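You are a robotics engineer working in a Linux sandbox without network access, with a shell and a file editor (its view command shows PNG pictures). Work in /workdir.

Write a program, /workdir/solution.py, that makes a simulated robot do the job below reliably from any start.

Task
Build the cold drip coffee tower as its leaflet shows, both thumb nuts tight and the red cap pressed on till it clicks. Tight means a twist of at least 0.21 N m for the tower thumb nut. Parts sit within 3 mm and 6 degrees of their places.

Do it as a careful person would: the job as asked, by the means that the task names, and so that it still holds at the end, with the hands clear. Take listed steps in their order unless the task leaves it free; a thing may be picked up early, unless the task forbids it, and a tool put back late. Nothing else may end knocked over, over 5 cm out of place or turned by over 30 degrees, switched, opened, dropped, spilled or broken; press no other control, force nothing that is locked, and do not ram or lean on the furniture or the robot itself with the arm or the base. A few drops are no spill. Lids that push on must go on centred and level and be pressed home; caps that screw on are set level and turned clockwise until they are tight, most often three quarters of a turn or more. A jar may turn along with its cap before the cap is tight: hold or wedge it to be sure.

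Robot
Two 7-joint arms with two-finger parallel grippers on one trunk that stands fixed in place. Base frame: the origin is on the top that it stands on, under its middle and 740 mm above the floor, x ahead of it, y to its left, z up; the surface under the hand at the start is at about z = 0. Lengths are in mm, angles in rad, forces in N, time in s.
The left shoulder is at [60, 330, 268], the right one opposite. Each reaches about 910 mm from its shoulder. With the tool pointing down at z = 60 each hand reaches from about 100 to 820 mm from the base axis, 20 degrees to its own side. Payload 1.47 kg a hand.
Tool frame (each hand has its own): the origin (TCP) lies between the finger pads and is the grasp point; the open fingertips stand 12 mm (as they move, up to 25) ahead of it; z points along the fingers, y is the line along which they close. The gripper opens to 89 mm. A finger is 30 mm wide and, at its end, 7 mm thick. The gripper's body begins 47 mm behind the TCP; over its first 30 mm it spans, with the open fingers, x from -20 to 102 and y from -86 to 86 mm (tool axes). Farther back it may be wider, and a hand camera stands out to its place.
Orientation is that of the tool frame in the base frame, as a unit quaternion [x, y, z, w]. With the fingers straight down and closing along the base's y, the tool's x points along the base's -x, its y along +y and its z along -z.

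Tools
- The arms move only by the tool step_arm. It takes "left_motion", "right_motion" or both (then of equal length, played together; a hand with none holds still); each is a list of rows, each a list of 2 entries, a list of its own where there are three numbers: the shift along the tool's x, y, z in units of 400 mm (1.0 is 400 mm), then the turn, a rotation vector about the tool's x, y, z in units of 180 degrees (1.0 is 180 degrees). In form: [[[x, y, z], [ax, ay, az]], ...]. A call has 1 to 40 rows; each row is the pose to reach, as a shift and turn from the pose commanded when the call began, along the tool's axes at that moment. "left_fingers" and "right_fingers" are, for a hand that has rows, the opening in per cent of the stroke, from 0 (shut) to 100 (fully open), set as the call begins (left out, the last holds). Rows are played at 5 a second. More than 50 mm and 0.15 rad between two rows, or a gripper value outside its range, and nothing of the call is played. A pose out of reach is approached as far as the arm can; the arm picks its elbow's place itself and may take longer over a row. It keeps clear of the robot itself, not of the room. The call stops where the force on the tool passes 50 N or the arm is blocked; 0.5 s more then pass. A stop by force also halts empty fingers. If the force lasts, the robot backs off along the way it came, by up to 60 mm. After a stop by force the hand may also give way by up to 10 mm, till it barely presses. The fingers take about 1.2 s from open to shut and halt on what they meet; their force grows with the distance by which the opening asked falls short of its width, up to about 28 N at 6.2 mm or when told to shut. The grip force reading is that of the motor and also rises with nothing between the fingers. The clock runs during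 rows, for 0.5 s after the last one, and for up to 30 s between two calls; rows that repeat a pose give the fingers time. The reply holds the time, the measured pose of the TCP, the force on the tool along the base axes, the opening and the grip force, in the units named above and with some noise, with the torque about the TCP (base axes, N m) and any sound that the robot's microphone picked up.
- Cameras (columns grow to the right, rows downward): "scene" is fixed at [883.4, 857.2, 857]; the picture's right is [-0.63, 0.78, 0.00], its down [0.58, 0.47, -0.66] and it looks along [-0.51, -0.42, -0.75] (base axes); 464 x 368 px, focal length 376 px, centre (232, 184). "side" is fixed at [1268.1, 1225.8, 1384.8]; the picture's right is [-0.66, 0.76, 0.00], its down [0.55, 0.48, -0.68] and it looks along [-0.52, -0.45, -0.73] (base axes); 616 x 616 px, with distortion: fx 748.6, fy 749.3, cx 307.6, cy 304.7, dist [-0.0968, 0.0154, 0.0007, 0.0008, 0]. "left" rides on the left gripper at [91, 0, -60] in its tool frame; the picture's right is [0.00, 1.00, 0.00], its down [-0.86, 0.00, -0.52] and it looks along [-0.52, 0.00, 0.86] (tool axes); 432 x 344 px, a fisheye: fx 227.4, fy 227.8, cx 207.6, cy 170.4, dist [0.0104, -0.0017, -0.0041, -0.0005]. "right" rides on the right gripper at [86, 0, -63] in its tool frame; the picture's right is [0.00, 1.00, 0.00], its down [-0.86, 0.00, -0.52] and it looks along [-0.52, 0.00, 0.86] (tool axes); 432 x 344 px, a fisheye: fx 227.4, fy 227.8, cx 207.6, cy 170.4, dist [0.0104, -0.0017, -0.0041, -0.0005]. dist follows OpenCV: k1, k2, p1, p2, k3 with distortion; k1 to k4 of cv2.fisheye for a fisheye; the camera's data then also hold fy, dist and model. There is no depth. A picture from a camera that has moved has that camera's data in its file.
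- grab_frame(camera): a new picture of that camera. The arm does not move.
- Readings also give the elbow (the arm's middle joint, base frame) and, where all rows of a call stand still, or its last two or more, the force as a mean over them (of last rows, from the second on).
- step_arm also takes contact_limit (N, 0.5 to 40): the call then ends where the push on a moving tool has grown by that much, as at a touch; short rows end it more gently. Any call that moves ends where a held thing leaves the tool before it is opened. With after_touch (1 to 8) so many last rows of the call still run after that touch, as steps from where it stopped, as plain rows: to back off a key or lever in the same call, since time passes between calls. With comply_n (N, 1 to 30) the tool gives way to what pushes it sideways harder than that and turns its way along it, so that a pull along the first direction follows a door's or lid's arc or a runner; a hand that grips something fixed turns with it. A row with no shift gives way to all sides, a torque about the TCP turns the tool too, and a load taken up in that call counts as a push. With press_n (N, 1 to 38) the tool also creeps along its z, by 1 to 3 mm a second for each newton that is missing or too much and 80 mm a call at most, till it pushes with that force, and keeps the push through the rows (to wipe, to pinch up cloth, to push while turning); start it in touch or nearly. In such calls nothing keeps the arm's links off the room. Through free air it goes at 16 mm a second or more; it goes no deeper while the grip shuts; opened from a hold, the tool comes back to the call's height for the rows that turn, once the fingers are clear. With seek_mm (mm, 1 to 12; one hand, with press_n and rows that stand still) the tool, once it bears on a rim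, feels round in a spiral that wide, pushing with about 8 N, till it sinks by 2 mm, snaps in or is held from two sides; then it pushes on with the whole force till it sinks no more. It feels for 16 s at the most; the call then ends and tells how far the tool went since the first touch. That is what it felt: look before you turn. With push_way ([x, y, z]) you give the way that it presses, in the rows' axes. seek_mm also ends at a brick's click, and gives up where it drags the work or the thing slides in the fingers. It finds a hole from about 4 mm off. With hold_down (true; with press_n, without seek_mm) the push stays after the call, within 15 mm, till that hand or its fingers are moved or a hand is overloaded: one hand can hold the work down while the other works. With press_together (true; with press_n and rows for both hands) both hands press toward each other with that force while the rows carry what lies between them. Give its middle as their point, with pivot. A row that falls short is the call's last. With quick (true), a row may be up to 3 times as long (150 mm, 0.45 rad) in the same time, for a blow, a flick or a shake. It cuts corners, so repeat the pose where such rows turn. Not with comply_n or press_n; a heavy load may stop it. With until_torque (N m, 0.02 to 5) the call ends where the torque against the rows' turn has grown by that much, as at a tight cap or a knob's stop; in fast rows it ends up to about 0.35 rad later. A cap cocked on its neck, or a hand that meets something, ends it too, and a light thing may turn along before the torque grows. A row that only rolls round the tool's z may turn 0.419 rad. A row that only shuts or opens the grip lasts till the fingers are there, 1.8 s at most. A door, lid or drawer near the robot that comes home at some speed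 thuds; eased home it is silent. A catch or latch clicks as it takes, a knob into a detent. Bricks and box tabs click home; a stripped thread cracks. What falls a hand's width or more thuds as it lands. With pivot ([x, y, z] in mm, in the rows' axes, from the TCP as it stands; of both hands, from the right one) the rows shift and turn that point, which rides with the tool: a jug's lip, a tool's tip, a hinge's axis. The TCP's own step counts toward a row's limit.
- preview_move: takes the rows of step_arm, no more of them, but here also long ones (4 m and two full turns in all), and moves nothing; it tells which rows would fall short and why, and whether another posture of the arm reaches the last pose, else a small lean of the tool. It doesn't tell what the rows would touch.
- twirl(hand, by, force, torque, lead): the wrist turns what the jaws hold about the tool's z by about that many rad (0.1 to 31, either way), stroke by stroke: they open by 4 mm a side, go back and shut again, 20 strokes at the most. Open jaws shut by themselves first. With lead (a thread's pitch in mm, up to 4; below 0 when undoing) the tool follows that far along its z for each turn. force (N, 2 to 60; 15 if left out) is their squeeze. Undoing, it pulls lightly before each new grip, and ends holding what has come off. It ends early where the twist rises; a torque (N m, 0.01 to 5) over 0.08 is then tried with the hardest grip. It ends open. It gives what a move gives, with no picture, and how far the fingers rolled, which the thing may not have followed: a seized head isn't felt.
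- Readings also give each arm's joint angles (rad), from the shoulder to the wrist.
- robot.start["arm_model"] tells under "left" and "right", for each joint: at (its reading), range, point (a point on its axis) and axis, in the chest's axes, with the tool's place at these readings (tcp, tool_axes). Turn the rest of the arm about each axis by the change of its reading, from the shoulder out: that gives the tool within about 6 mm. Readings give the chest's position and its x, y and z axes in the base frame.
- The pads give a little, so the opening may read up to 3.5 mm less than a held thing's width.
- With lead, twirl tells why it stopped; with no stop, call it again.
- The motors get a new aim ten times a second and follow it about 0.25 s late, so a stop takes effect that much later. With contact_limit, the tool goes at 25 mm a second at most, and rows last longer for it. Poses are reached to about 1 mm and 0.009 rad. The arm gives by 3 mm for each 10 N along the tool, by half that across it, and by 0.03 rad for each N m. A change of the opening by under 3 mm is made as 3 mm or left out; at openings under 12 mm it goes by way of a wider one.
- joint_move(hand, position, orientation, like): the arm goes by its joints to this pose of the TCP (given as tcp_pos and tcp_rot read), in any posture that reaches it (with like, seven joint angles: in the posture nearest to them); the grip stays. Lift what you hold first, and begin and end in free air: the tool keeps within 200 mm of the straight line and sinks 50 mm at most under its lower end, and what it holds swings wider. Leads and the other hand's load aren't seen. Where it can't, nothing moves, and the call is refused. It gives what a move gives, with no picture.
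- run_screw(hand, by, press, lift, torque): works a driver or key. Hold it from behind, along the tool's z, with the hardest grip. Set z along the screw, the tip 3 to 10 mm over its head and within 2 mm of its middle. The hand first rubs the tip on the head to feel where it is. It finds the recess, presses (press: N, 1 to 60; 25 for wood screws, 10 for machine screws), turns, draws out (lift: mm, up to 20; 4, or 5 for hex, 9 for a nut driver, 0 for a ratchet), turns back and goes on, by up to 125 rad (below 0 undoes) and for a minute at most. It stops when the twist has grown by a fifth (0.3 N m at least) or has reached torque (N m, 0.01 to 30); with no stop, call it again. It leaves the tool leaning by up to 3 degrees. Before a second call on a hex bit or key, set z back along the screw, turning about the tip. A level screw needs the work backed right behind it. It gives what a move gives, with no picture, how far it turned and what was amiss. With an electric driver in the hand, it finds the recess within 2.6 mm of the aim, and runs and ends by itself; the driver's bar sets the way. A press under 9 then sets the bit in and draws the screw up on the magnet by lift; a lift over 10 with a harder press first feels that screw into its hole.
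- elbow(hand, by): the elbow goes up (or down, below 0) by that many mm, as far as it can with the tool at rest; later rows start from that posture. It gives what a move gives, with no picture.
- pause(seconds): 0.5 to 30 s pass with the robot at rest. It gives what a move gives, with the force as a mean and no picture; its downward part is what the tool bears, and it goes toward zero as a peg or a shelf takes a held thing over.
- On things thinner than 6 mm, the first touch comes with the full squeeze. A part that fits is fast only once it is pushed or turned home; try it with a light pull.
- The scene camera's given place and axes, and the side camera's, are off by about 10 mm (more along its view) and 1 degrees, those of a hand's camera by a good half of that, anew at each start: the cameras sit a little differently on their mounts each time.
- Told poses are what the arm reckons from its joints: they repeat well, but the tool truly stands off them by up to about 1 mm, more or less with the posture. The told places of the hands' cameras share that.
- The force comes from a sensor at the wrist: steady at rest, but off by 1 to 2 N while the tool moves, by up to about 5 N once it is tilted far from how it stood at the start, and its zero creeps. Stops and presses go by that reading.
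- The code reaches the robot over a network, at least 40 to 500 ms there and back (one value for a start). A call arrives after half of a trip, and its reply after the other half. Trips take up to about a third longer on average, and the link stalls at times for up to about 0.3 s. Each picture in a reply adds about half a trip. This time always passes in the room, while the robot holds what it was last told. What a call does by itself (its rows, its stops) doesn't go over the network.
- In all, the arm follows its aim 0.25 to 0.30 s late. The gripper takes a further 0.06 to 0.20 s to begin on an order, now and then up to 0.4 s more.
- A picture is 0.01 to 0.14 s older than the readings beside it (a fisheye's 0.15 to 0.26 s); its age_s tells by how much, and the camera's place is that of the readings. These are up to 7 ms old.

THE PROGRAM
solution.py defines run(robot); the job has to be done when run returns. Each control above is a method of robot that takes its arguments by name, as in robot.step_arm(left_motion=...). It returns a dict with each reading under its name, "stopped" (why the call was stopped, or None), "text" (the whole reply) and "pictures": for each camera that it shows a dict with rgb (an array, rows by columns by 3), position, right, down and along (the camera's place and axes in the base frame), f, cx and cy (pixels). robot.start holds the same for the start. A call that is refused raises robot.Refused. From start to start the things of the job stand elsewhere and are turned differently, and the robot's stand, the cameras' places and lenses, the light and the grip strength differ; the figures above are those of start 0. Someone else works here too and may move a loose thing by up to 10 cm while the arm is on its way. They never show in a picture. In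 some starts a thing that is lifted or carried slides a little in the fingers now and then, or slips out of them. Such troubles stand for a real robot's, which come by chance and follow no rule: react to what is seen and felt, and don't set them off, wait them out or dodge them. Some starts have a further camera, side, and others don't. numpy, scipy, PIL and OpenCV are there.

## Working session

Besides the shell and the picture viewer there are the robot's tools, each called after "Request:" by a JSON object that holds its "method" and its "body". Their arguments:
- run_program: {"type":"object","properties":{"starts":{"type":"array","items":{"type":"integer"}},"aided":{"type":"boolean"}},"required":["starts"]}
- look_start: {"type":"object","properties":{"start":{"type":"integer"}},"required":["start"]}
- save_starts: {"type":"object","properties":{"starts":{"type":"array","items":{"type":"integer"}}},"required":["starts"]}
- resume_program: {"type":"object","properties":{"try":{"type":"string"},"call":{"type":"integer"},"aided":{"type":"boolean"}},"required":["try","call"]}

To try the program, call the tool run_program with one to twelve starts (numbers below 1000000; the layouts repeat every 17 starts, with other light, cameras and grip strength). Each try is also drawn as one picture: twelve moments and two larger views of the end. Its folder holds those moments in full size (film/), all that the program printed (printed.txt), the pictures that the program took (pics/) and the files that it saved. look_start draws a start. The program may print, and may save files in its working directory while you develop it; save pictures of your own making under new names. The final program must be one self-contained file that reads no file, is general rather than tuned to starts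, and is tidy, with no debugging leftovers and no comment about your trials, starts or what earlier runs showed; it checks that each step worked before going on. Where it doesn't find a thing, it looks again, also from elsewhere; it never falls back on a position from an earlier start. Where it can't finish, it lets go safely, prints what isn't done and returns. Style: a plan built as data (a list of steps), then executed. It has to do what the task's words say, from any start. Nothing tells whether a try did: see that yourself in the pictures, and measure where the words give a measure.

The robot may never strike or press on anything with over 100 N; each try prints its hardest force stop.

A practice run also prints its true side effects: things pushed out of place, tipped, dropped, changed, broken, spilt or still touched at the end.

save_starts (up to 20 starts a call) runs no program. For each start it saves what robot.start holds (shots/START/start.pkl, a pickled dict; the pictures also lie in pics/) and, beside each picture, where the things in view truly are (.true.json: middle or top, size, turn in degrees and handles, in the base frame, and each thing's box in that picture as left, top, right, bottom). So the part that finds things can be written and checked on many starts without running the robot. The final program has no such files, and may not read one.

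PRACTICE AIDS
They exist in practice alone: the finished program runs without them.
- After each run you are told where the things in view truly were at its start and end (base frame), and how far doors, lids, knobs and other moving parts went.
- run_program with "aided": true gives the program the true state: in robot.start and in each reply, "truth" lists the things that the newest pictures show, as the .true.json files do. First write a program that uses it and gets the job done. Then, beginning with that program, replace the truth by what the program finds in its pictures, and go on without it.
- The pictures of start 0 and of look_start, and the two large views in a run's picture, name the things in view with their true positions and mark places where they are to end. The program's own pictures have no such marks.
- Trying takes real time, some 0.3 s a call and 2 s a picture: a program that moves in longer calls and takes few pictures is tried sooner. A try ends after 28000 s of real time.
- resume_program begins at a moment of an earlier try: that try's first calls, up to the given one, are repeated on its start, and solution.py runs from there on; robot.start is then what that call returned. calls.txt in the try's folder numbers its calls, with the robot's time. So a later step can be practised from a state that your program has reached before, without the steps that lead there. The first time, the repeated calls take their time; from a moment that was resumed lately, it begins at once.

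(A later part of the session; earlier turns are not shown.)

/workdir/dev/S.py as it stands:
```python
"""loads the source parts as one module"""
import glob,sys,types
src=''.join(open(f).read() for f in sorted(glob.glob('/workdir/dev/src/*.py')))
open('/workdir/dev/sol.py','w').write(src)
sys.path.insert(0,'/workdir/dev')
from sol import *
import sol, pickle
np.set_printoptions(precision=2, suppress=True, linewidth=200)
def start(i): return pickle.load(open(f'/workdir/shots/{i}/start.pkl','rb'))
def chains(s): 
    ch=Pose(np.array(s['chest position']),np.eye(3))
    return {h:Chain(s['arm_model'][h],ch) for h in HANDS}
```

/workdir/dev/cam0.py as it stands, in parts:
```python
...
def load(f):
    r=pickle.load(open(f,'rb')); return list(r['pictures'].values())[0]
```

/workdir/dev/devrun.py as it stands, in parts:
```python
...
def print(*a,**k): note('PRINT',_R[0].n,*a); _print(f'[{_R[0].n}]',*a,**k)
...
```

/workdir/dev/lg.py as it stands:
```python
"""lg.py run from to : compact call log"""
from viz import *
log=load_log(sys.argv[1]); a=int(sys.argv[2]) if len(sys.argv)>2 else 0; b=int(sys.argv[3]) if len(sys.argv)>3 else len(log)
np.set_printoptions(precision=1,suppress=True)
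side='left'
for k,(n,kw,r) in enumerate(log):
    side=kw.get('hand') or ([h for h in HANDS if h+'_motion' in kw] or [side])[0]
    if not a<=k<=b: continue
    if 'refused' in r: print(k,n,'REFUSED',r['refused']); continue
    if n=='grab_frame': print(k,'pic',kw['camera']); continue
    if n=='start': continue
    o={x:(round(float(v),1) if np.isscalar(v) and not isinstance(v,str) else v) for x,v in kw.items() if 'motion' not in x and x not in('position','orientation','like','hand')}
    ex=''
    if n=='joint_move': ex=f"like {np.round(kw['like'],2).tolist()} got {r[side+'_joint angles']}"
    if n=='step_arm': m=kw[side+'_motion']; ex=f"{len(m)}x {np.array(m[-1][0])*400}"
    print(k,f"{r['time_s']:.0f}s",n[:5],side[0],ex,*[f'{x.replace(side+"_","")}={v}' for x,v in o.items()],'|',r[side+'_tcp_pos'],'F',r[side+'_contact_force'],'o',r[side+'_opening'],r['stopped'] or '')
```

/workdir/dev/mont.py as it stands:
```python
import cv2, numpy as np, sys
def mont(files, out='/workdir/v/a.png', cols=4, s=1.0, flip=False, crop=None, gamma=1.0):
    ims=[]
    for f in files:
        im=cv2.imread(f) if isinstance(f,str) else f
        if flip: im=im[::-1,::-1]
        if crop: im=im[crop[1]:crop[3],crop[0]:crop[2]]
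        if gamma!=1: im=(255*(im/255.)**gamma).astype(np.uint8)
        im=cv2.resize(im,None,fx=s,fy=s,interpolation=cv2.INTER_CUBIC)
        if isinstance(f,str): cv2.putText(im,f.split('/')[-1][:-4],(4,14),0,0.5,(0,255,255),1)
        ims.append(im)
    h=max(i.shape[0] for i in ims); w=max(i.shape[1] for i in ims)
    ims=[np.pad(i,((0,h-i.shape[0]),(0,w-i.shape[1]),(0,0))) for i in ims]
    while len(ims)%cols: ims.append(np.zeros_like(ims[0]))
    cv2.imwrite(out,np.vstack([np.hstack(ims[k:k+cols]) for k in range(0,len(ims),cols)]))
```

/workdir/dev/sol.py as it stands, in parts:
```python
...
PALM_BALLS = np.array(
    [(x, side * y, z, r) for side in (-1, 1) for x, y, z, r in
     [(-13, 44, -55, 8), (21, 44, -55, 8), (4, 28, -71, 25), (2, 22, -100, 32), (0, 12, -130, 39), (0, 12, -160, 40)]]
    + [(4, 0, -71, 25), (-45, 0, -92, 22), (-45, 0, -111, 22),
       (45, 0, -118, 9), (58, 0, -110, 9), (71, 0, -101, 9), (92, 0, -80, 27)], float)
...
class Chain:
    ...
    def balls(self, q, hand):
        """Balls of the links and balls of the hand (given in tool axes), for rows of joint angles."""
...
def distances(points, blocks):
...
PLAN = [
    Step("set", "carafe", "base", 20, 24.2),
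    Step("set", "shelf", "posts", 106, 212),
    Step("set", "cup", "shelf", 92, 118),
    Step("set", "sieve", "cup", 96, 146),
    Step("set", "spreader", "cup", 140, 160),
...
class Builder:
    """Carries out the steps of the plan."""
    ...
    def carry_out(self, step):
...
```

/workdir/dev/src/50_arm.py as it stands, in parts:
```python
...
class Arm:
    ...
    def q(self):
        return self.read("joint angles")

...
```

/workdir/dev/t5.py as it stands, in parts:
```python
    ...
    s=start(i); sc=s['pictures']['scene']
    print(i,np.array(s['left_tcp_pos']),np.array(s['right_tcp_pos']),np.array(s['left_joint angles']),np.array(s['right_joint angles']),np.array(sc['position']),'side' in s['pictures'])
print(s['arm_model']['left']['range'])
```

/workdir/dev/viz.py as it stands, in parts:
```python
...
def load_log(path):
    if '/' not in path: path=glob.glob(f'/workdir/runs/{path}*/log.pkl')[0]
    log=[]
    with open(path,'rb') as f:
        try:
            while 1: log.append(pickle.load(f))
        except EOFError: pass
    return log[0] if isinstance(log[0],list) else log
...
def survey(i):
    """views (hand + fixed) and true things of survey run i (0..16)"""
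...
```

Request:
{"method": "run_program", "body": {"starts": [119,120,122], "aided": true}}

```text
start 119: the program ran to its end; ended at 643 s after 384 calls; force stops 0; side effects: none; picture: runs/020_start119/film.png
truly, at the start (base frame, mm): drip tower base middle [332.0, 394.0, 106.0], turned 113.0 degrees; amber carafe middle [526.0, 121.0, 33.0], turned -77.0 degrees; tower shelf middle [122.0, 128.0, 6.0], turned -69.0 degrees; white filter cup middle [356.0, 179.0, 27.0], turned -52.0 degrees; stemmed sieve middle [410.0, 70.0, 32.0], turned 134.0 degrees; black drip spreader middle [474.0, -14.0, 8.0], turned 166.0 degrees; brass post sleeve middle [485.0, 339.0, 33.0], turned -158.0 degrees; brass post sleeve middle [469.0, 421.0, 33.0], turned 81.0 degrees; tower shelf middle [308.0, 728.0, 6.0], turned -123.0 degrees; clear water jar middle [475.0, 244.0, 34.0], turned 179.0 degrees; drip valve middle [488.0, 466.0, 44.0], turned 81.0 degrees; wooden jar lid middle [425.0, 576.0, 8.0], turned -65.0 degrees; tower thumb nut middle [207.0, 317.0, 8.0], turned 106.0 degrees; tower thumb nut middle [554.0, 406.0, 8.0], turned 29.0 degrees; red valve cap middle [454.0, 715.0, 8.0], turned 127.0 degrees
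truly, at the end (base frame, mm): drip tower base middle [332.0, 394.0, 106.0], turned 113.0 degrees; amber carafe middle [333.0, 393.0, 53.0], turned -67.0 degrees; tower shelf middle [332.0, 394.0, 190.0], turned 112.0 degrees; white filter cup middle [334.0, 394.0, 119.0], turned -59.0 degrees; stemmed sieve middle [334.0, 394.0, 128.0], turned -158.0 degrees; black drip spreader middle [334.0, 394.0, 148.0], turned -141.0 degrees; brass post sleeve middle [305.0, 458.0, 151.0], turned -138.0 degrees; brass post sleeve middle [359.0, 329.0, 151.0], turned 75.0 degrees; tower shelf middle [333.0, 394.0, 112.0], turned -67.0 degrees; clear water jar middle [475.0, 244.0, 34.0], turned 179.0 degrees; drip valve middle [488.0, 466.0, 44.0], turned 81.0 degrees; wooden jar lid middle [425.0, 576.0, 8.0], turned -65.0 degrees; tower thumb nut middle [207.0, 317.0, 8.0], turned 106.0 degrees; tower thumb nut middle [554.0, 406.0, 8.0], turned 29.0 degrees; red valve cap middle [454.0, 715.0, 8.0], turned 127.0 degrees; cold drip tower leaflet middle [15.0, 685.0, 133.0], turned 80.0 degrees
[104] set the carafe: the carafe does not go in
[348] set the nut on one post: the left hand did not get where it was sent: None
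[355] set the nut on one post: the left hand did not get where it was sent: None
[362] set the nut on one post: the left hand did not get where it was sent: None
[369] set the nut on one post: the left hand did not get where it was sent: None
[376] set the nut on one post: the left hand did not get where it was sent: None
[383] set the nut on one post: the left hand did not get where it was sent: None
[384] Stopped: gave up after 6 tries.
[384] Not done: set the nut on one post; tighten the nut on one post; set the nut on the other post; tighten the nut on the other post; set the jar; set the valve; set the lid; set the cap; press the cap

start 120: the program ran to its end; ended at 1291 s after 740 calls; force stops 0; side effects: ct cup on the floor; picture: runs/020_start120/film.png
truly, at the start (base frame, mm): drip tower base middle [350.0, 310.0, 106.0], turned -87.0 degrees; amber carafe middle [235.0, 379.0, 33.0], turned 177.0 degrees; tower shelf middle [289.0, 96.0, 6.0], turned 78.0 degrees; white filter cup middle [464.0, -2.0, 27.0], turned -77.0 degrees; stemmed sieve middle [375.0, -57.0, 32.0], turned 177.0 degrees; black drip spreader middle [505.0, 241.0, 8.0], turned -123.0 degrees; brass post sleeve middle [492.0, 568.0, 33.0], turned 162.0 degrees; brass post sleeve middle [385.0, 84.0, 33.0], turned 103.0 degrees; tower shelf middle [240.0, 563.0, 6.0], turned -75.0 degrees; clear water jar middle [427.0, 491.0, 34.0], turned -112.0 degrees; drip valve middle [463.0, 405.0, 44.0], turned -148.0 degrees; wooden jar lid middle [425.0, 724.0, 8.0], turned -95.0 degrees; tower thumb nut middle [162.0, 276.0, 8.0], turned -110.0 degrees; tower thumb nut middle [529.0, 425.0, 8.0], turned -178.0 degrees; red valve cap middle [395.0, 624.0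, 8.0], turned 122.0 degrees; cold drip tower leaflet middle [-54.0, 624.0, 133.0], turned 81.0 degrees
truly, at the end (base frame, mm): drip tower base middle [350.0, 310.0, 106.0], turned -87.0 degrees; amber carafe middle [350.0, 311.0, 53.0], turned 33.0 degrees; tower shelf middle [350.0, 310.0, 112.0], turned 92.0 degrees; white filter cup middle [1591.0, 505.0, -711.0], turned 97.0 degrees; stemmed sieve middle [375.0, -57.0, 32.0], turned 177.0 degrees; black drip spreader middle [505.0, 241.0, 8.0], turned -123.0 degrees; brass post sleeve middle [492.0, 568.0, 33.0], turned 162.0 degrees; brass post sleeve middle [385.0, 84.0, 33.0], turned 103.0 degrees; tower shelf middle [240.0, 563.0, 6.0], turned -75.0 degrees; clear water jar middle [427.0, 491.0, 34.0], turned -112.0 degrees; drip valve middle [463.0, 405.0, 44.0], turned -148.0 degrees; wooden jar lid middle [425.0, 724.0, 8.0], turned -95.0 degrees; tower thumb nut middle [162.0, 276.0, 8.0], turned -110.0 degrees; tower thumb nut middle [529.0, 425.0, 8.0], turned -178.0 degrees; red valve cap middle [395.0, 624.0, 8.0], turned 122.0 degrees
[106] set the carafe: the carafe does not go in
[186] set the carafe: the carafe does not go in
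[271] set the cup: the left arm left its path: stopped (left hand): the held thing left the tool; the commanded pose is now the measured one
[368] set the cup: the cup is nowhere to be seen
[440] set the cup: the cup is not where it was
[542] set the cup: the cup is nowhere to be seen
[641] set the cup: the cup is nowhere to be seen
[740] set the cup: the cup is nowhere to be seen
[740] Stopped: gave up after 6 tries.
[740] Not done: set the cup; set the sieve; set the spreader; set the sleeve on one post; set the sleeve on the other post; set the shelf; set the nut on one post; tighten the nut on one post; set the nut on the other post; tighten the nut on the other post; set the jar; set the valve; set the lid; set the cap; press the cap

start 122: the program ran to its end; ended at 254 s after 140 calls; force stops 0; side effects: ct carafe is still touched; picture: runs/020_start122/film.png
truly, at the start (base frame, mm): drip tower base middle [273.0, 327.0, 106.0], turned -75.0 degrees; amber carafe middle [255.0, 32.0, 33.0], turned -116.0 degrees; tower shelf middle [128.0, 131.0, 6.0], turned -178.0 degrees; white filter cup middle [101.0, -48.0, 27.0], turned -142.0 degrees; stemmed sieve middle [190.0, -66.0, 32.0], turned -8.0 degrees; black drip spreader middle [407.0, -37.0, 8.0], turned 167.0 degrees; brass post sleeve middle [338.0, -109.0, 33.0], turned 160.0 degrees; brass post sleeve middle [403.0, 138.0, 33.0], turned 127.0 degrees; tower shelf middle [512.0, 213.0, 6.0], turned 60.0 degrees; clear water jar middle [705.0, 365.0, 34.0], turned -87.0 degrees; drip valve middle [771.0, 407.0, 44.0], turned 118.0 degrees; wooden jar lid middle [669.0, 574.0, 8.0], turned -128.0 degrees; tower thumb nut middle [432.0, 50.0, 8.0], turned -110.0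 degrees; tower thumb nut middle [472.0, 424.0, 8.0], turned 31.0 degrees; red valve cap middle [583.0, 137.0, 8.0], turned -73.0 degrees; cold drip tower leaflet middle [421.0, 658.0, 133.0], turned 44.0 degrees
truly, at the end (base frame, mm): drip tower base middle [273.0, 327.0, 106.0], turned -75.0 degrees; amber carafe middle [354.0, 231.0, 378.0], turned -97.0 degrees; tower shelf middle [128.0, 131.0, 6.0], turned -178.0 degrees; white filter cup middle [101.0, -48.0, 27.0], turned -142.0 degrees; stemmed sieve middle [190.0, -66.0, 32.0], turned -8.0 degrees; black drip spreader middle [407.0, -37.0, 8.0], turned 167.0 degrees; brass post sleeve middle [338.0, -109.0, 33.0], turned 160.0 degrees; brass post sleeve middle [403.0, 138.0, 33.0], turned 127.0 degrees; tower shelf middle [512.0, 213.0, 6.0], turned 60.0 degrees; clear water jar middle [705.0, 365.0, 34.0], turned -87.0 degrees; drip valve middle [771.0, 407.0, 44.0], turned 118.0 degrees; wooden jar lid middle [669.0, 574.0, 8.0], turned -128.0 degrees; tower thumb nut middle [432.0, 50.0, 8.0], turned -110.0 degrees; tower thumb nut middle [472.0, 424.0, 8.0], turned 31.0 degrees; red valve cap middle [583.0, 137.0, 8.0], turned -73.0 degrees
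[51] set the carafe: the left arm left its path: stopped (left hand): the arm was blocked (forearm on something outside); the commanded pose is now the measured one
[73] set the carafe: the left arm left its path: stopped (left hand): the arm was blocked (forearm on something outside); the commanded pose is now the measured one
[95] set the carafe: the left arm left its path: stopped (left hand): the arm was blocked (forearm on something outside); the commanded pose is now the measured one
[117] set the carafe: the left arm left its path: stopped (left hand): the arm was blocked (forearm on something outside); the commanded pose is now the measured one
[139] set the carafe: the left arm left its path: stopped (left hand): the arm was blocked (forearm on something outside); the commanded pose is now the measured one
[140] Stopped: the left arm left its path: stopped (left hand): the arm was blocked; the commanded pose is now the measured one.
[140] Not done: set the carafe; set the shelf; set the cup; set the sieve; set the spreader; set the sleeve on one post; set the sleeve on the other post; set the shelf; set the nut on one post; tighten the nut on one post; set the nut on the other post; tighten the nut on the other post; set the jar; set the valve; set the lid; set the cap; press the cap
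```

```bash
cd /workdir/dev && ls -la --time-style=full-iso ../runs/020_start1*/{log.pkl,notes.txt,film.png} ; for s in 119 120 122; do stat -c '%w %y' ../runs/020_start$s/log.pkl; ls ../runs/020_start$s/pics | wc -l; done; python lg.py 020_start122 34 60 | grep -v pic | cut -c1-260
```

```text
-rw-r--r-- 1 agent agent  1338529 1970-01-01 00:00:00.000000000 +0000 ../runs/020_start119/film.png
-rw-r--r-- 1 agent agent 33612310 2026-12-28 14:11:27.291038183 +0000 ../runs/020_start119/log.pkl
-rw-r--r-- 1 agent agent     1088 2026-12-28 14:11:27.299639824 +0000 ../runs/020_start119/notes.txt
-rw-r--r-- 1 agent agent  1344736 1970-01-01 00:00:00.000000000 +0000 ../runs/020_start120/film.png
-rw-r--r-- 1 agent agent 71905116 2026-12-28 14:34:55.410684558 +0000 ../runs/020_start120/log.pkl
-rw-r--r-- 1 agent agent      960 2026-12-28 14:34:55.866717815 +0000 ../runs/020_start120/notes.txt
-rw-r--r-- 1 agent agent  1371472 1970-01-01 00:00:00.000000000 +0000 ../runs/020_start122/film.png
-rw-r--r-- 1 agent agent 15177701 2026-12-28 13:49:06.463682403 +0000 ../runs/020_start122/log.pkl
-rw-r--r-- 1 agent agent     1367 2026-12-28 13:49:06.468449838 +0000 ../runs/020_start122/notes.txt
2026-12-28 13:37:48.422684558 +0000 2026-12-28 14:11:27.291038183 +0000
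140
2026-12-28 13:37:55.582684558 +0000 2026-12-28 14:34:55.410684558 +0000
306
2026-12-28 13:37:53.138684558 +0000 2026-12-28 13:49:06.463682403 +0000
62
34 79s joint l like [-1.0, -0.22, -0.0, 1.58, -0.0, 1.79, 0.0] got [-1.002, -0.22, 0.002, 1.573, -0.002, 1.791, 0.002] | [265.2, 650.2, 468.1] F [0.1, -0.2, -0.1] o 88.8 
35 82s joint l like [-0.34, -0.25, 0.0, 1.89, -0.0, 1.5, -0.1] got [-0.344, -0.244, 0.007, 1.888, 0.002, 1.501, -0.106] | [439.8, 462.3, 370.0] F [-0.1, 0.0, 0.0] o 88.8 
36 84s joint l like [0.33, -0.28, -0.0, 2.22, -0.0, 1.2, -0.21] got [0.321, -0.274, 0.009, 2.213, 0.003, 1.206, -0.209] | [432.5, 202.2, 266.1] F [0.4, 0.0, 0.1] o 88.8 
37 86s joint l like [1.0, -0.3, -0.0, 2.54, -0.0, 0.91, -0.31] got [0.976, -0.304, 0.021, 2.538, 0.005, 0.909, -0.316] | [253.3, 31.8, 166.5] F [0.5, -0.2, 0.4] o 88.8 
38 88s step_ l 3x [0. 0. 0.] fingers=85.6 | [253.1, 30.7, 166.9] F [0.0, 0.1, 0.3] o 75.9 
40 91s step_ l 6x [-1.2 -2.2 65.1] | [254.8, 32.5, 101.9] F [0.2, -0.3, 0.0] o 75.9 
42 94s step_ l 11x [-0.   0.1 54.8] contact_limit=8.0 | [254.8, 33.0, 46.7] F [0.1, -0.1, 0.0] o 75.9 
43 97s step_ l 8x [0. 0. 0.] fingers=0.0 | [254.9, 32.7, 47.1] F [0.1, 0.0, 0.5] o 56.7 
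45 99s step_ l 6x [ -0.   0. -70.] | [254.5, 32.6, 117.2] F [0.4, -0.2, -0.6] o 56.7 
46 100s step_ l 2x [ -0.   0. -50.] | [255.1, 32.7, 167.3] F [0.2, 0.0, -0.8] o 56.7 
47 102s joint l like [0.58, -0.34, 0.18, 2.5, 0.2, 1.28, -0.28] got [0.576, -0.347, 0.187, 2.496, 0.204, 1.281, -0.278] | [241.3, 108.6, 180.6] F [0.5, 0.1, -0.8] o 56.7 
48 104s joint l like [0.22, -0.38, 0.32, 2.46, 0.39, 1.64, -0.23] got [0.225, -0.384, 0.309, 2.457, 0.387, 1.642, -0.227] | [202.7, 146.1, 216.2] F [0.4, 0.0, -1.0] o 56.7 
49 105s joint l like [-0.02, -0.78, 0.38, 2.49, 0.37, 1.49, -0.5] got [-0.021, -0.784, 0.375, 2.498, 0.372, 1.494, -0.497] | [273.3, 180.8, 273.5] F [0.2, -0.3, -0.7] o 56.7 
50 106s joint l like [-0.26, -1.17, 0.44, 2.53, 0.35, 1.34, -0.76] got [-0.243, -1.168, 0.429, 2.534, 0.335, 1.337, -0.752] | [312.9, 232.0, 351.2] F [0.3, 0.2, -0.9] o 56.7 
51 108s joint l like [-0.5, -1.57, 0.5, 2.57, 0.33, 1.2, -1.03] got [-0.232, -1.248, 0.436, 2.545, 0.216, 1.283, -0.752] | [313.9, 253.6, 376.5] F [0.4, 0.1, -0.6] o 56.7 stopped (left hand): the arm was blocked (forearm on something outside); the commanded po
52 111s joint l like [0.12, -0.76, 0.41, 2.52, 0.17, 1.1, -0.78] got [0.143, -0.752, 0.393, 2.515, 0.152, 1.1, -0.761] | [345.8, 157.1, 292.8] F [0.4, 0.0, -0.6] o 56.7 
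53 112s joint l like [0.47, -0.28, 0.38, 2.49, 0.12, 0.91, -0.81] got [0.475, -0.276, 0.379, 2.492, 0.126, 0.911, -0.808] | [300.0, 49.6, 166.8] F [0.4, 0.2, -0.6] o 56.7 
54 113s pause l  seconds=0.5 | [300.0, 49.6, 166.7] F [0.1, 0.1, -0.7] o 56.7 
56 116s step_ l 7x [  0.2  -0.  108.1] | [299.3, 50.1, 58.7] F [0.2, 0.0, -0.9] o 56.7 
57 118s step_ l 11x [-0.1  0.  16. ] contact_limit=4.0 | [299.5, 49.8, 47.3] F [0.4, -0.1, 0.3] o 56.7 stopped in row 10 (left hand): the force on the tool changed by as much as was asked; the commanded pose now lies on the row's line, as far along as the tool
58 120s step_ l 3x [0. 0. 0.] fingers=74.3 | [299.5, 49.8, 47.2] F [0.3, 0.0, -0.1] o 66.3 
59 121s step_ l 4x [  0.2  -0.  -25. ] | [299.7, 50.0, 71.9] F [0.1, -0.2, -0.3] o 66.3 
60 124s step_ l 3x [  0.4  -0.1 -70. ] | [299.6, 50.4, 142.1] F [0.3, -0.1, -0.3] o 66.3 
```

View /workdir/runs/020_start122/film.png

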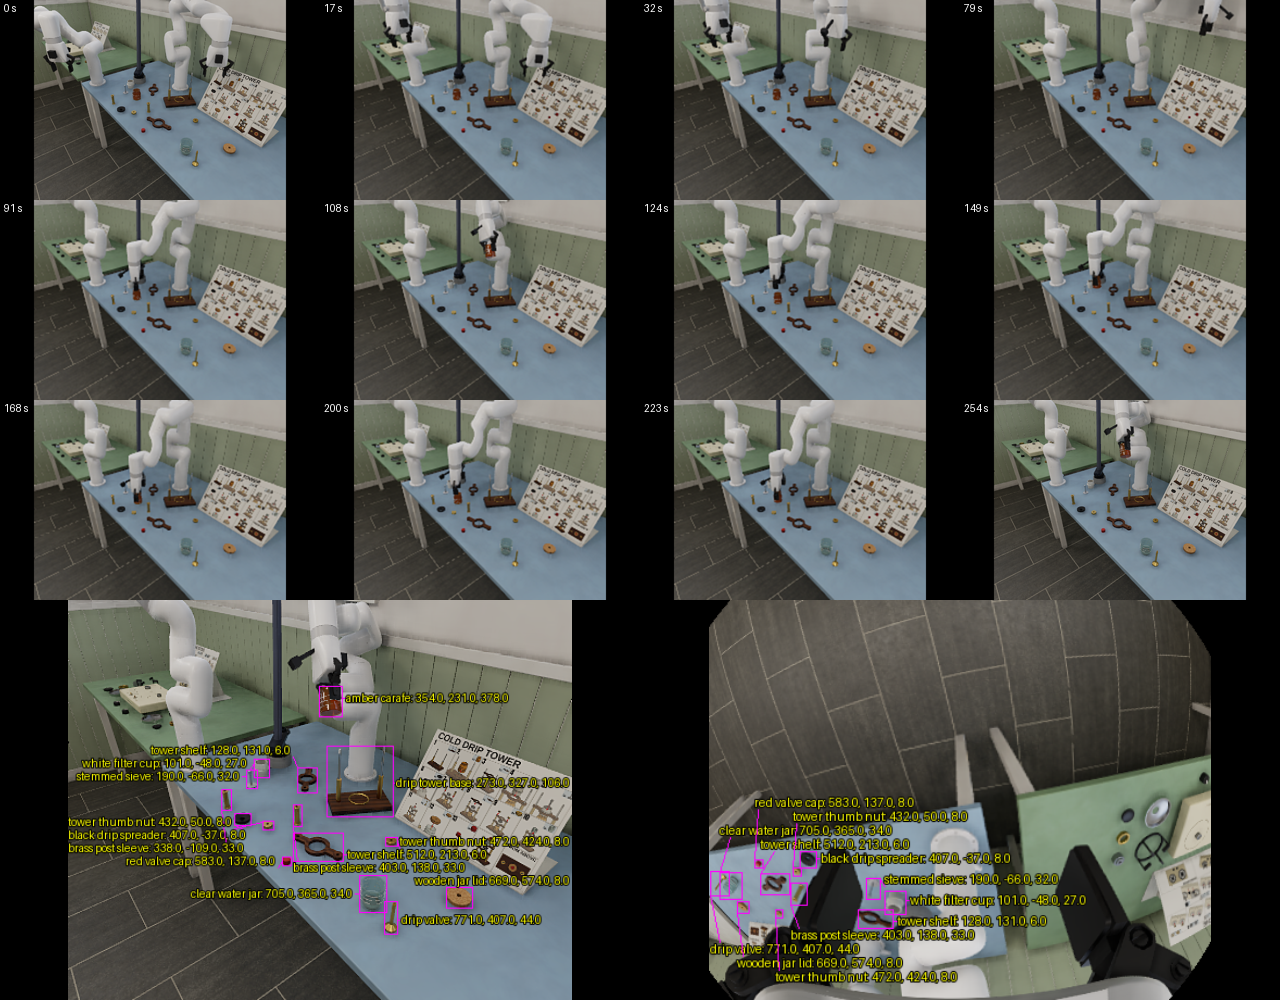

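```bash
cd /workdir/dev && cat > rp.py <<'E'
"""offline replay of a log through the current program, as long as the calls' names agree"""
from viz import *
class Done(Exception): pass
class Replay:
    class Refused(Exception): pass
    def __init__(s,run,upto=None):
        s.log=load_log(run); s.start=s.log[0][2]; s.n=0; s.upto=upto or len(s.log)-1
    def __getattr__(s,name):
        def g(**kw):
            if s.n>=s.upto: raise Done()
            s.n+=1; n,k,r=s.log[s.n]
            if n!=name: raise Done(f'diverged at {s.n}: {n} vs {name}')
            if 'refused' in r: raise s.Refused(r['refused'])
            return r
        return g
def replay(run,upto=None):
    R=Replay(run,upto); b=Builder(R)
    try:
        b.scout.survey()
        for st in PLAN: b.carry_out(st)
    except Done as e: print('replay ended',R.n,e)
    except Trouble as e: print('trouble',R.n,e)
    return b,R
E
cat > t9.py <<'E'
from rp import *
b,R=replay('020_start122',51); B=b.bench
print(np.array(B.top),np.array(B.room)); print(pickle.load(open('lay/3.pkl','rb'))['table'], B.furniture[0].pose if B.furniture else None)
arm=B.arms[0]
for k in (51,73,95,117,139):
    r=R.log[k][2]; q=np.array(r['left_joint angles']); links,hand=arm.chain.balls(q[None],PALM_BALLS)
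    print(k,q,r['left_elbow'],(distances(links[0][:,:3],np.array(B.room))[:,0]-links[0][:,3]).round())
print(links[0])
E
python t9.py
```

```text
set the carafe: the left arm left its path: stopped (left hand): the arm was blocked (forearm on something outside); the commanded pose is now the measured one
replay ended 51 
[  316.     344.       0.71     0.71   743.88   404.47     0.       0.       0.       0.   10000.  ] [[ -677.11  1337.11     0.71     0.71  3000.    1000.       0.       0.    2000.       0.   10000.  ]]
(314.9205017089844, 340.41522216796875, 730.9923095703125, 399.8760681152344, np.float64(0.7899642862444437)) Pose(p=array([412., 652.,   0.]), R=array([[ 0.74, -0.67,  0.  ],
       [ 0.67,  0.74,  0.  ],
       [ 0.  ,  0.  ,  1.  ]]))
51 [-0.23 -1.25  0.44  2.54  0.22  1.28 -0.75] [-191.1, 247.9, 405.9] [183. 172. 240. 227. 187. 125.  90.  74.  72.  77.  25.  55.  99. 156. 197. 223. 227. 249. 283. 322. 344. 370. 387.]
73 [-0.17 -1.19  0.47  2.56  0.21  1.1  -0.93] [-188.0, 264.0, 419.0] [183. 173. 238. 222. 180. 120.  83.  64.  62.  67.  20.  53. 100. 156. 199. 228. 237. 262. 299. 334. 358. 386. 408.]
95 [-0.13 -1.19  0.45  2.56  0.15  1.09 -0.88] [-188.1, 273.0, 422.0] [183. 173. 236. 219. 175. 116.  78.  59.  55.  59.  13.  46.  93. 149. 193. 222. 232. 259. 296. 330. 355. 384. 405.]
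117 [-0.18 -1.21  0.47  2.56  0.18  1.1  -0.9 ] [-188.9, 261.3, 416.1] [183. 173. 238. 223. 181. 120.  84.  65.  63.  68.  21.  53. 100. 156. 199. 227. 236. 261. 297. 333. 356. 384. 405.]
139 [-0.14 -1.19  0.44  2.56  0.17  1.09 -0.9 ] [-187.9, 272.9, 421.9] [183. 173. 237. 220. 176. 117.  79.  59.  56.  59.  14.  46.  93. 149. 193. 222. 231. 258. 295. 329. 354. 382. 404.]
[[  59.9   330.2   213.1    50.  ]
 [  58.8   338.12  268.1    54.  ]
 [  69.8   258.88  268.1    54.  ]
 [  20.66  241.97  288.7    48.  ]
 [ -33.06  244.6   310.04   52.  ]
 [ -53.25  302.37  314.91   56.  ]
 [-114.6   305.97  339.24   48.  ]
 [-152.95  292.62  360.81   50.  ]
 [-176.78  270.67  388.37   52.  ]
 [-189.47  253.    412.63   52.  ]
 [-186.66  323.22  444.12   50.  ]
 [-156.13  310.57  483.2    48.  ]
 [-117.91  279.95  512.78   50.  ]
 [ -85.6   235.79  511.18   48.  ]
 [ -41.48  226.69  515.74   42.  ]
 [   3.13  227.02  523.48   44.  ]
 [  44.59  254.97  537.24   44.  ]
 [  90.27  271.77  549.07   38.  ]
 [ 138.18  262.01  555.     42.  ]
 [ 134.56  203.77  541.01   46.  ]
 [ 167.37  202.22  559.46   46.  ]
 [ 204.46  196.21  573.93   48.  ]
 [ 235.1   204.14  533.94   42.  ]]
```

```bash
cd /workdir/dev && cat ../runs/020_start119/notes.txt; python lg.py 020_start119 48 110 | grep -v pic | cut -c1-150;  python lg.py 020_start119 340 356 | grep -v pic | cut -c1-220
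```

```text
== 35 85s set the carafe
PRINT 104 set the carafe: the carafe does not go in
== 149 253s set the shelf
== 174 298s set the cup
== 200 344s set the sieve
== 226 388s set the spreader
== 253 433s set the sleeve on one post
== 282 480s set the sleeve on the other post
== 306 520s set the shelf
== 335 566s set the nut on one post
PRINT 348 set the nut on one post: the left hand did not get where it was sent: None
PRINT 355 set the nut on one post: the left hand did not get where it was sent: None
PRINT 362 set the nut on one post: the left hand did not get where it was sent: None
PRINT 369 set the nut on one post: the left hand did not get where it was sent: None
PRINT 376 set the nut on one post: the left hand did not get where it was sent: None
PRINT 383 set the nut on one post: the left hand did not get where it was sent: None
PRINT 384 Stopped: gave up after 6 tries.
PRINT 384 Not done: set the nut on one post; tighten the nut on one post; set the nut on the other post; tighten the nut on the other post; set the jar; set the valve; set the lid; set the cap; press the cap
48 110s joint l like [0.04, -0.19, 0.04, 2.27, 0.02, 1.02, -0.31] got [0.051, -0.19, 0.037, 2.271, 0.019, 1.018, -0.311] | [477.9, 291.2, 222.9] F [0.
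49 112s joint l like [-0.32, -0.58, 0.07, 2.56, 0.04, 1.06, -0.51] got [-0.316, -0.576, 0.068, 2.564, 0.042, 1.059, -0.518] | [378.5, 408.1, 235.8] F 
50 113s joint l like [-0.23, -0.63, 0.0, 2.75, 0.0, 1.02, -0.62] got [-0.218, -0.623, -0.007, 2.744, -0.009, 1.019, -0.609] | [333.4, 392.9, 176.9] F 
51 116s step_ l 7x [ 0.   0.2 89.8] | [333.1, 393.4, 86.8] F [0.1, 0.6, -0.3] o 56.0 
53 119s step_ l 7x [-0.3 -0.4 12. ] | [332.5, 394.2, 75.0] F [-0.3, 0.4, -0.3] o 56.0 
55 120s step_ l 1x [-0.7 -0.1  1.7] | [331.9, 394.8, 73.3] F [0.5, 0.5, -0.4] o 56.0 
56 122s step_ l 6x [-0.1 -0.   8. ] contact_limit=4.0 | [332.0, 394.5, 72.0] F [0.0, 0.6, 0.8] o 56.0 stopped in row 3 (left hand): the force on the t
57 123s step_ l 1x [ 0.   0.  -1.5] | [332.0, 394.4, 74.0] F [0.1, 0.4, -0.5] o 56.0 
58 124s step_ l 2x [ 1.1 -0.5  0. ] contact_limit=4.0 | [333.0, 395.3, 73.6] F [-0.1, 0.6, -0.7] o 56.0 
59 125s step_ l 6x [-0.1 -0.   8.4] contact_limit=4.0 | [332.8, 394.8, 72.1] F [0.2, 0.7, 0.6] o 56.0 stopped in row 3 (left hand): the force on the t
60 126s step_ l 1x [ 0.   0.  -1.5] | [332.7, 394.9, 73.6] F [0.2, 0.5, -0.4] o 56.0 
61 128s step_ l 3x [-2.2  0.9 -0. ] contact_limit=4.0 | [330.3, 394.5, 73.9] F [0.4, 0.0, -0.2] o 56.0 
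62 129s step_ l 6x [-0.1 -0.   8.5] contact_limit=4.0 | [330.9, 394.5, 72.1] F [0.2, 0.5, 1.0] o 56.0 stopped in row 4 (left hand): the force on the t
63 130s step_ l 1x [ 0.   0.  -1.5] | [330.6, 394.3, 73.8] F [0.5, 0.8, -0.4] o 56.0 
64 131s step_ l 2x [ 0.2 -1.2  0. ] contact_limit=4.0 | [331.8, 395.6, 73.9] F [1.1, -1.7, -0.1] o 56.0 
65 133s step_ l 6x [-0.1 -0.   8.5] contact_limit=4.0 | [331.7, 395.2, 72.1] F [0.1, 0.5, 0.5] o 56.0 stopped in row 4 (left hand): the force on the t
66 134s step_ l 1x [ 0.   0.  -1.5] | [331.3, 395.1, 73.7] F [0.1, 0.5, -0.7] o 56.0 
67 135s step_ l 3x [1.9 1.5 0. ] contact_limit=4.0 | [332.7, 393.3, 73.3] F [0.4, 0.4, 0.0] o 56.0 
68 137s step_ l 6x [-0.1 -0.   8.5] contact_limit=4.0 | [333.0, 393.2, 72.1] F [0.5, 0.7, 0.5] o 56.0 stopped in row 3 (left hand): the force on the t
69 138s step_ l 1x [ 0.   0.  -1.5] | [332.6, 393.2, 73.9] F [0.3, 0.5, -0.3] o 56.0 
70 139s step_ l 2x [ 1.2 -1.6  0. ] contact_limit=4.0 | [333.6, 394.3, 72.9] F [-1.4, -0.5, -0.7] o 56.0 
71 140s step_ l 6x [-0.1 -0.   8.5] contact_limit=4.0 | [333.5, 394.2, 72.0] F [-1.3, -0.1, 0.3] o 56.0 stopped in row 3 (left hand): the force on the
72 141s step_ l 1x [ 0.   0.  -1.5] | [333.8, 394.8, 73.1] F [-1.8, -0.5, -1.3] o 56.0 
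73 142s step_ l 2x [-2.  -0.3 -0. ] contact_limit=4.0 | [333.1, 395.1, 73.9] F [-0.5, -1.5, -0.4] o 56.0 
74 144s step_ l 6x [-0.1 -0.   8.4] contact_limit=4.0 | [332.6, 395.1, 72.4] F [0.0, -0.5, 0.3] o 56.0 stopped in row 4 (left hand): the force on the 
75 145s step_ l 1x [ 0.   0.  -1.5] | [332.7, 395.4, 73.4] F [-1.2, -1.2, -0.7] o 56.0 
76 146s step_ l 3x [-0.3  2.4 -0. ] contact_limit=4.0 | [331.3, 393.1, 73.7] F [0.3, 0.3, -0.6] o 56.0 
77 148s step_ l 6x [-0.1 -0.   8.8] contact_limit=4.0 | [331.3, 393.1, 72.1] F [0.2, 0.3, 0.7] o 56.0 stopped in row 3 (left hand): the force on the t
78 148s step_ l 1x [ 0.   0.  -1.5] | [331.7, 393.3, 73.7] F [0.3, 0.3, -0.7] o 56.0 
79 150s step_ l 2x [-2.  -0.3 -0. ] contact_limit=4.0 | [330.4, 394.1, 73.6] F [2.0, -0.4, -0.5] o 56.0 
80 151s step_ l 6x [-0.1 -0.   8.5] contact_limit=4.0 | [330.7, 394.1, 71.8] F [0.5, 0.7, 0.9] o 56.0 stopped in row 4 (left hand): the force on the t
81 152s step_ l 1x [ 0.   0.  -1.5] | [330.5, 394.0, 73.4] F [-0.1, 0.3, -0.6] o 56.0 
82 153s step_ l 2x [-0.1 -1.4 -0. ] contact_limit=4.0 | [330.9, 394.9, 73.1] F [0.6, -1.0, -0.2] o 56.0 
83 155s step_ l 6x [-0.1 -0.   8.2] contact_limit=4.0 | [331.5, 395.4, 71.9] F [0.4, -0.5, 0.4] o 56.0 stopped in row 4 (left hand): the force on the 
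84 156s step_ l 1x [ 0.   0.  -1.5] | [331.1, 395.3, 73.0] F [0.7, -0.2, -0.5] o 56.0 
85 158s step_ l 5x [4.5 1.1 0. ] contact_limit=4.0 | [333.6, 392.9, 73.2] F [-2.8, 1.2, -0.2] o 56.0 
86 159s step_ l 6x [-0.1 -0.   8.3] contact_limit=4.0 | [333.6, 393.0, 72.3] F [-1.0, 1.1, 0.3] o 56.0 stopped in row 3 (left hand): the force on the 
87 160s step_ l 1x [ 0.   0.  -1.5] | [333.9, 393.1, 73.0] F [-2.2, 2.3, -1.7] o 56.0 
88 161s step_ l 2x [-0.7  1.2 -0. ] contact_limit=4.0 | [333.6, 392.7, 73.4] F [-1.9, 3.3, -1.4] o 56.0 
89 162s step_ l 6x [-0.1 -0.   8.7] contact_limit=4.0 | [333.4, 392.5, 72.1] F [-0.8, 1.3, 0.2] o 56.0 stopped in row 4 (left hand): the force on the 
90 164s step_ l 1x [ 0.   0.  -1.5] | [333.2, 392.2, 73.2] F [-1.1, 2.9, -1.7] o 56.0 
91 166s step_ l 2x [-1.3  0.5 -0. ] contact_limit=4.0 | [332.3, 391.8, 74.5] F [1.1, 3.0, 2.7] o 56.0 
92 167s step_ l 6x [-0.1 -0.   8.5] contact_limit=4.0 | [331.5, 392.1, 73.4] F [-0.1, 2.1, -0.9] o 56.0 stopped in row 3 (left hand): the force on the
93 168s step_ l 1x [ 0.   0.  -1.5] | [331.0, 391.4, 75.4] F [0.4, 0.7, -0.5] o 56.0 
94 169s step_ l 2x [-1.4 -0.3 -0. ] contact_limit=4.0 | [330.5, 392.4, 75.9] F [0.2, 0.1, -0.3] o 56.0 
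95 171s step_ l 7x [-0.1 -0.   9.8] contact_limit=4.0 | [331.2, 392.7, 71.9] F [0.1, 0.7, 0.8] o 56.0 stopped in row 6 (left hand): the force on the t
96 172s step_ l 1x [ 0.   0.  -1.5] | [331.0, 392.5, 73.0] F [1.0, 1.4, -0.9] o 56.0 
97 174s step_ l 5x [ 1.  -4.3  0. ] contact_limit=4.0 | [332.3, 395.5, 73.4] F [0.2, -2.1, 0.1] o 56.0 
98 175s step_ l 6x [-0.1 -0.   8.3] contact_limit=4.0 | [332.6, 395.3, 72.1] F [-0.1, -0.5, 0.5] o 56.0 stopped in row 3 (left hand): the force on the
99 176s step_ l 1x [ 0.   0.  -1.5] | [332.3, 395.5, 72.8] F [0.3, -3.2, -1.7] o 56.0 
100 177s step_ l 2x [1.4 0.3 0. ] contact_limit=4.0 | [333.3, 394.9, 73.6] F [-1.1, -0.9, -0.7] o 56.0 
101 178s step_ l 6x [-0.1 -0.   8.5] contact_limit=4.0 | [333.3, 394.8, 72.2] F [-0.7, -0.7, 0.3] o 56.0 stopped in row 3 (left hand): the force on th
102 180s step_ l 1x [ 0.   0.  -1.5] | [333.3, 395.1, 73.4] F [-1.9, -1.2, -1.4] o 56.0 
103 181s step_ l 3x [-2.7  0.2 -0. ] contact_limit=4.0 | [332.5, 395.6, 74.4] F [0.3, -0.3, 0.3] o 56.0 
104 182s step_ l 6x [-0.1 -0.   8.6] contact_limit=4.0 | [332.1, 395.7, 74.4] F [0.2, -0.3, 0.6] o 56.0 stopped in row 2 (left hand): the force on the
105 184s step_ l 5x [   1.    0. -100.] | [331.0, 396.2, 174.7] F [0.1, 0.6, -0.3] o 56.0 
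106 186s joint l like [-0.19, -0.63, -0.27, 2.38, 0.13, 1.13, -0.29] got [-0.187, -0.627, -0.276, 2.379, 0.133, 1.138, -0.288] | [394.5, 459.2, 328.8]
107 188s joint l like [-0.17, -0.63, -0.51, 2.01, 0.28, 1.26, 0.04] got [-0.18, -0.618, -0.506, 1.998, 0.286, 1.264, 0.037] | [380.9, 554.2, 490.1] F 
108 189s joint l like [0.24, -0.4, -0.31, 2.06, 0.19, 1.14, -0.11] got [0.257, -0.396, -0.321, 2.054, 0.18, 1.145, -0.106] | [500.0, 328.7, 396.5] F [
109 191s joint l like [0.65, -0.17, -0.11, 2.11, 0.09, 1.03, -0.27] got [0.62, -0.166, -0.08, 2.103, 0.098, 1.033, -0.267] | [452.7, 74.7, 285.8] F [-
110 193s joint l like [1.06, 0.06, 0.09, 2.16, -0.0, 0.92, -0.42] got [0.901, 0.063, 0.251, 2.152, -0.014, 0.923, -0.412] | [251.0, -97.4, 167.6] F [0
340 575s joint l like [1.14, -0.96, -0.51, 2.79, 1.52, -0.48, -0.47] got [1.059, -0.932, -0.469, 2.806, 1.513, -0.414, -0.445] | [446.1, 236.9, 319.0] F [-1.0, -0.9, 0.4] o 24.8 
341 576s joint l like [1.48, -1.0, -0.64, 2.83, 1.9, -0.93, -0.2] got [1.422, -0.958, -0.609, 2.827, 1.934, -0.874, -0.223] | [361.6, 254.3, 211.6] F [-0.4, -0.3, 0.3] o 24.8 
342 578s joint l like [1.76, -1.01, -0.81, 2.84, 2.12, -1.19, 0.0] got [1.751, -1.004, -0.796, 2.843, 2.122, -1.183, 0.0] | [282.0, 272.6, 158.9] F [-0.4, 0.1, 0.9] o 24.8 
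343 579s joint l like [2.04, -1.03, -0.97, 2.85, 2.34, -1.46, 0.2] got [2.028, -1.026, -0.962, 2.852, 2.34, -1.45, 0.19] | [206.0, 311.9, 150.4] F [0.3, 1.1, 0.7] o 24.8 
344 581s step_ l 4x [0. 0. 0.] fingers=54.1 | [206.1, 311.8, 150.3] F [0.4, 1.0, 0.8] o 48.0 
346 584s step_ l 7x [-24.    0.9  93.5] | [206.6, 311.8, 53.7] F [-0.1, 1.0, 1.1] o 48.0 
348 586s step_ l 5x [-5.9 -0.2 22.7] contact_limit=8.0 | [206.9, 311.9, 46.1] F [0.2, 0.9, 0.8] o 48.0 
349 587s step_ l 5x [ 24.7  -0.  -96.9] | [206.7, 311.6, 145.8] F [-0.3, 0.8, 0.8] o 48.0 
350 591s joint l like [2.04, -1.03, -0.97, 2.85, 2.33, -1.46, 0.2] got [2.03, -1.025, -0.967, 2.85, 2.337, -1.449, 0.188] | [206.7, 311.3, 149.9] F [0.2, 1.0, 0.7] o 48.0 
351 592s step_ l 3x [0. 0. 0.] fingers=54.1 | [206.7, 311.3, 150.0] F [0.2, 1.0, 0.7] o 48.0 
353 595s step_ l 7x [-24.2   0.4  93.5] | [207.4, 311.6, 53.5] F [0.3, 0.8, 1.0] o 48.0 
355 597s step_ l 5x [-5.5 -0.1 22.8] contact_limit=8.0 | [207.4, 311.6, 46.1] F [0.3, 0.7, 0.8] o 48.0 
356 599s step_ l 5x [ 24.7  -0.  -96.9] | [207.4, 311.2, 145.9] F [0.1, 1.1, 0.7] o 48.0 
```

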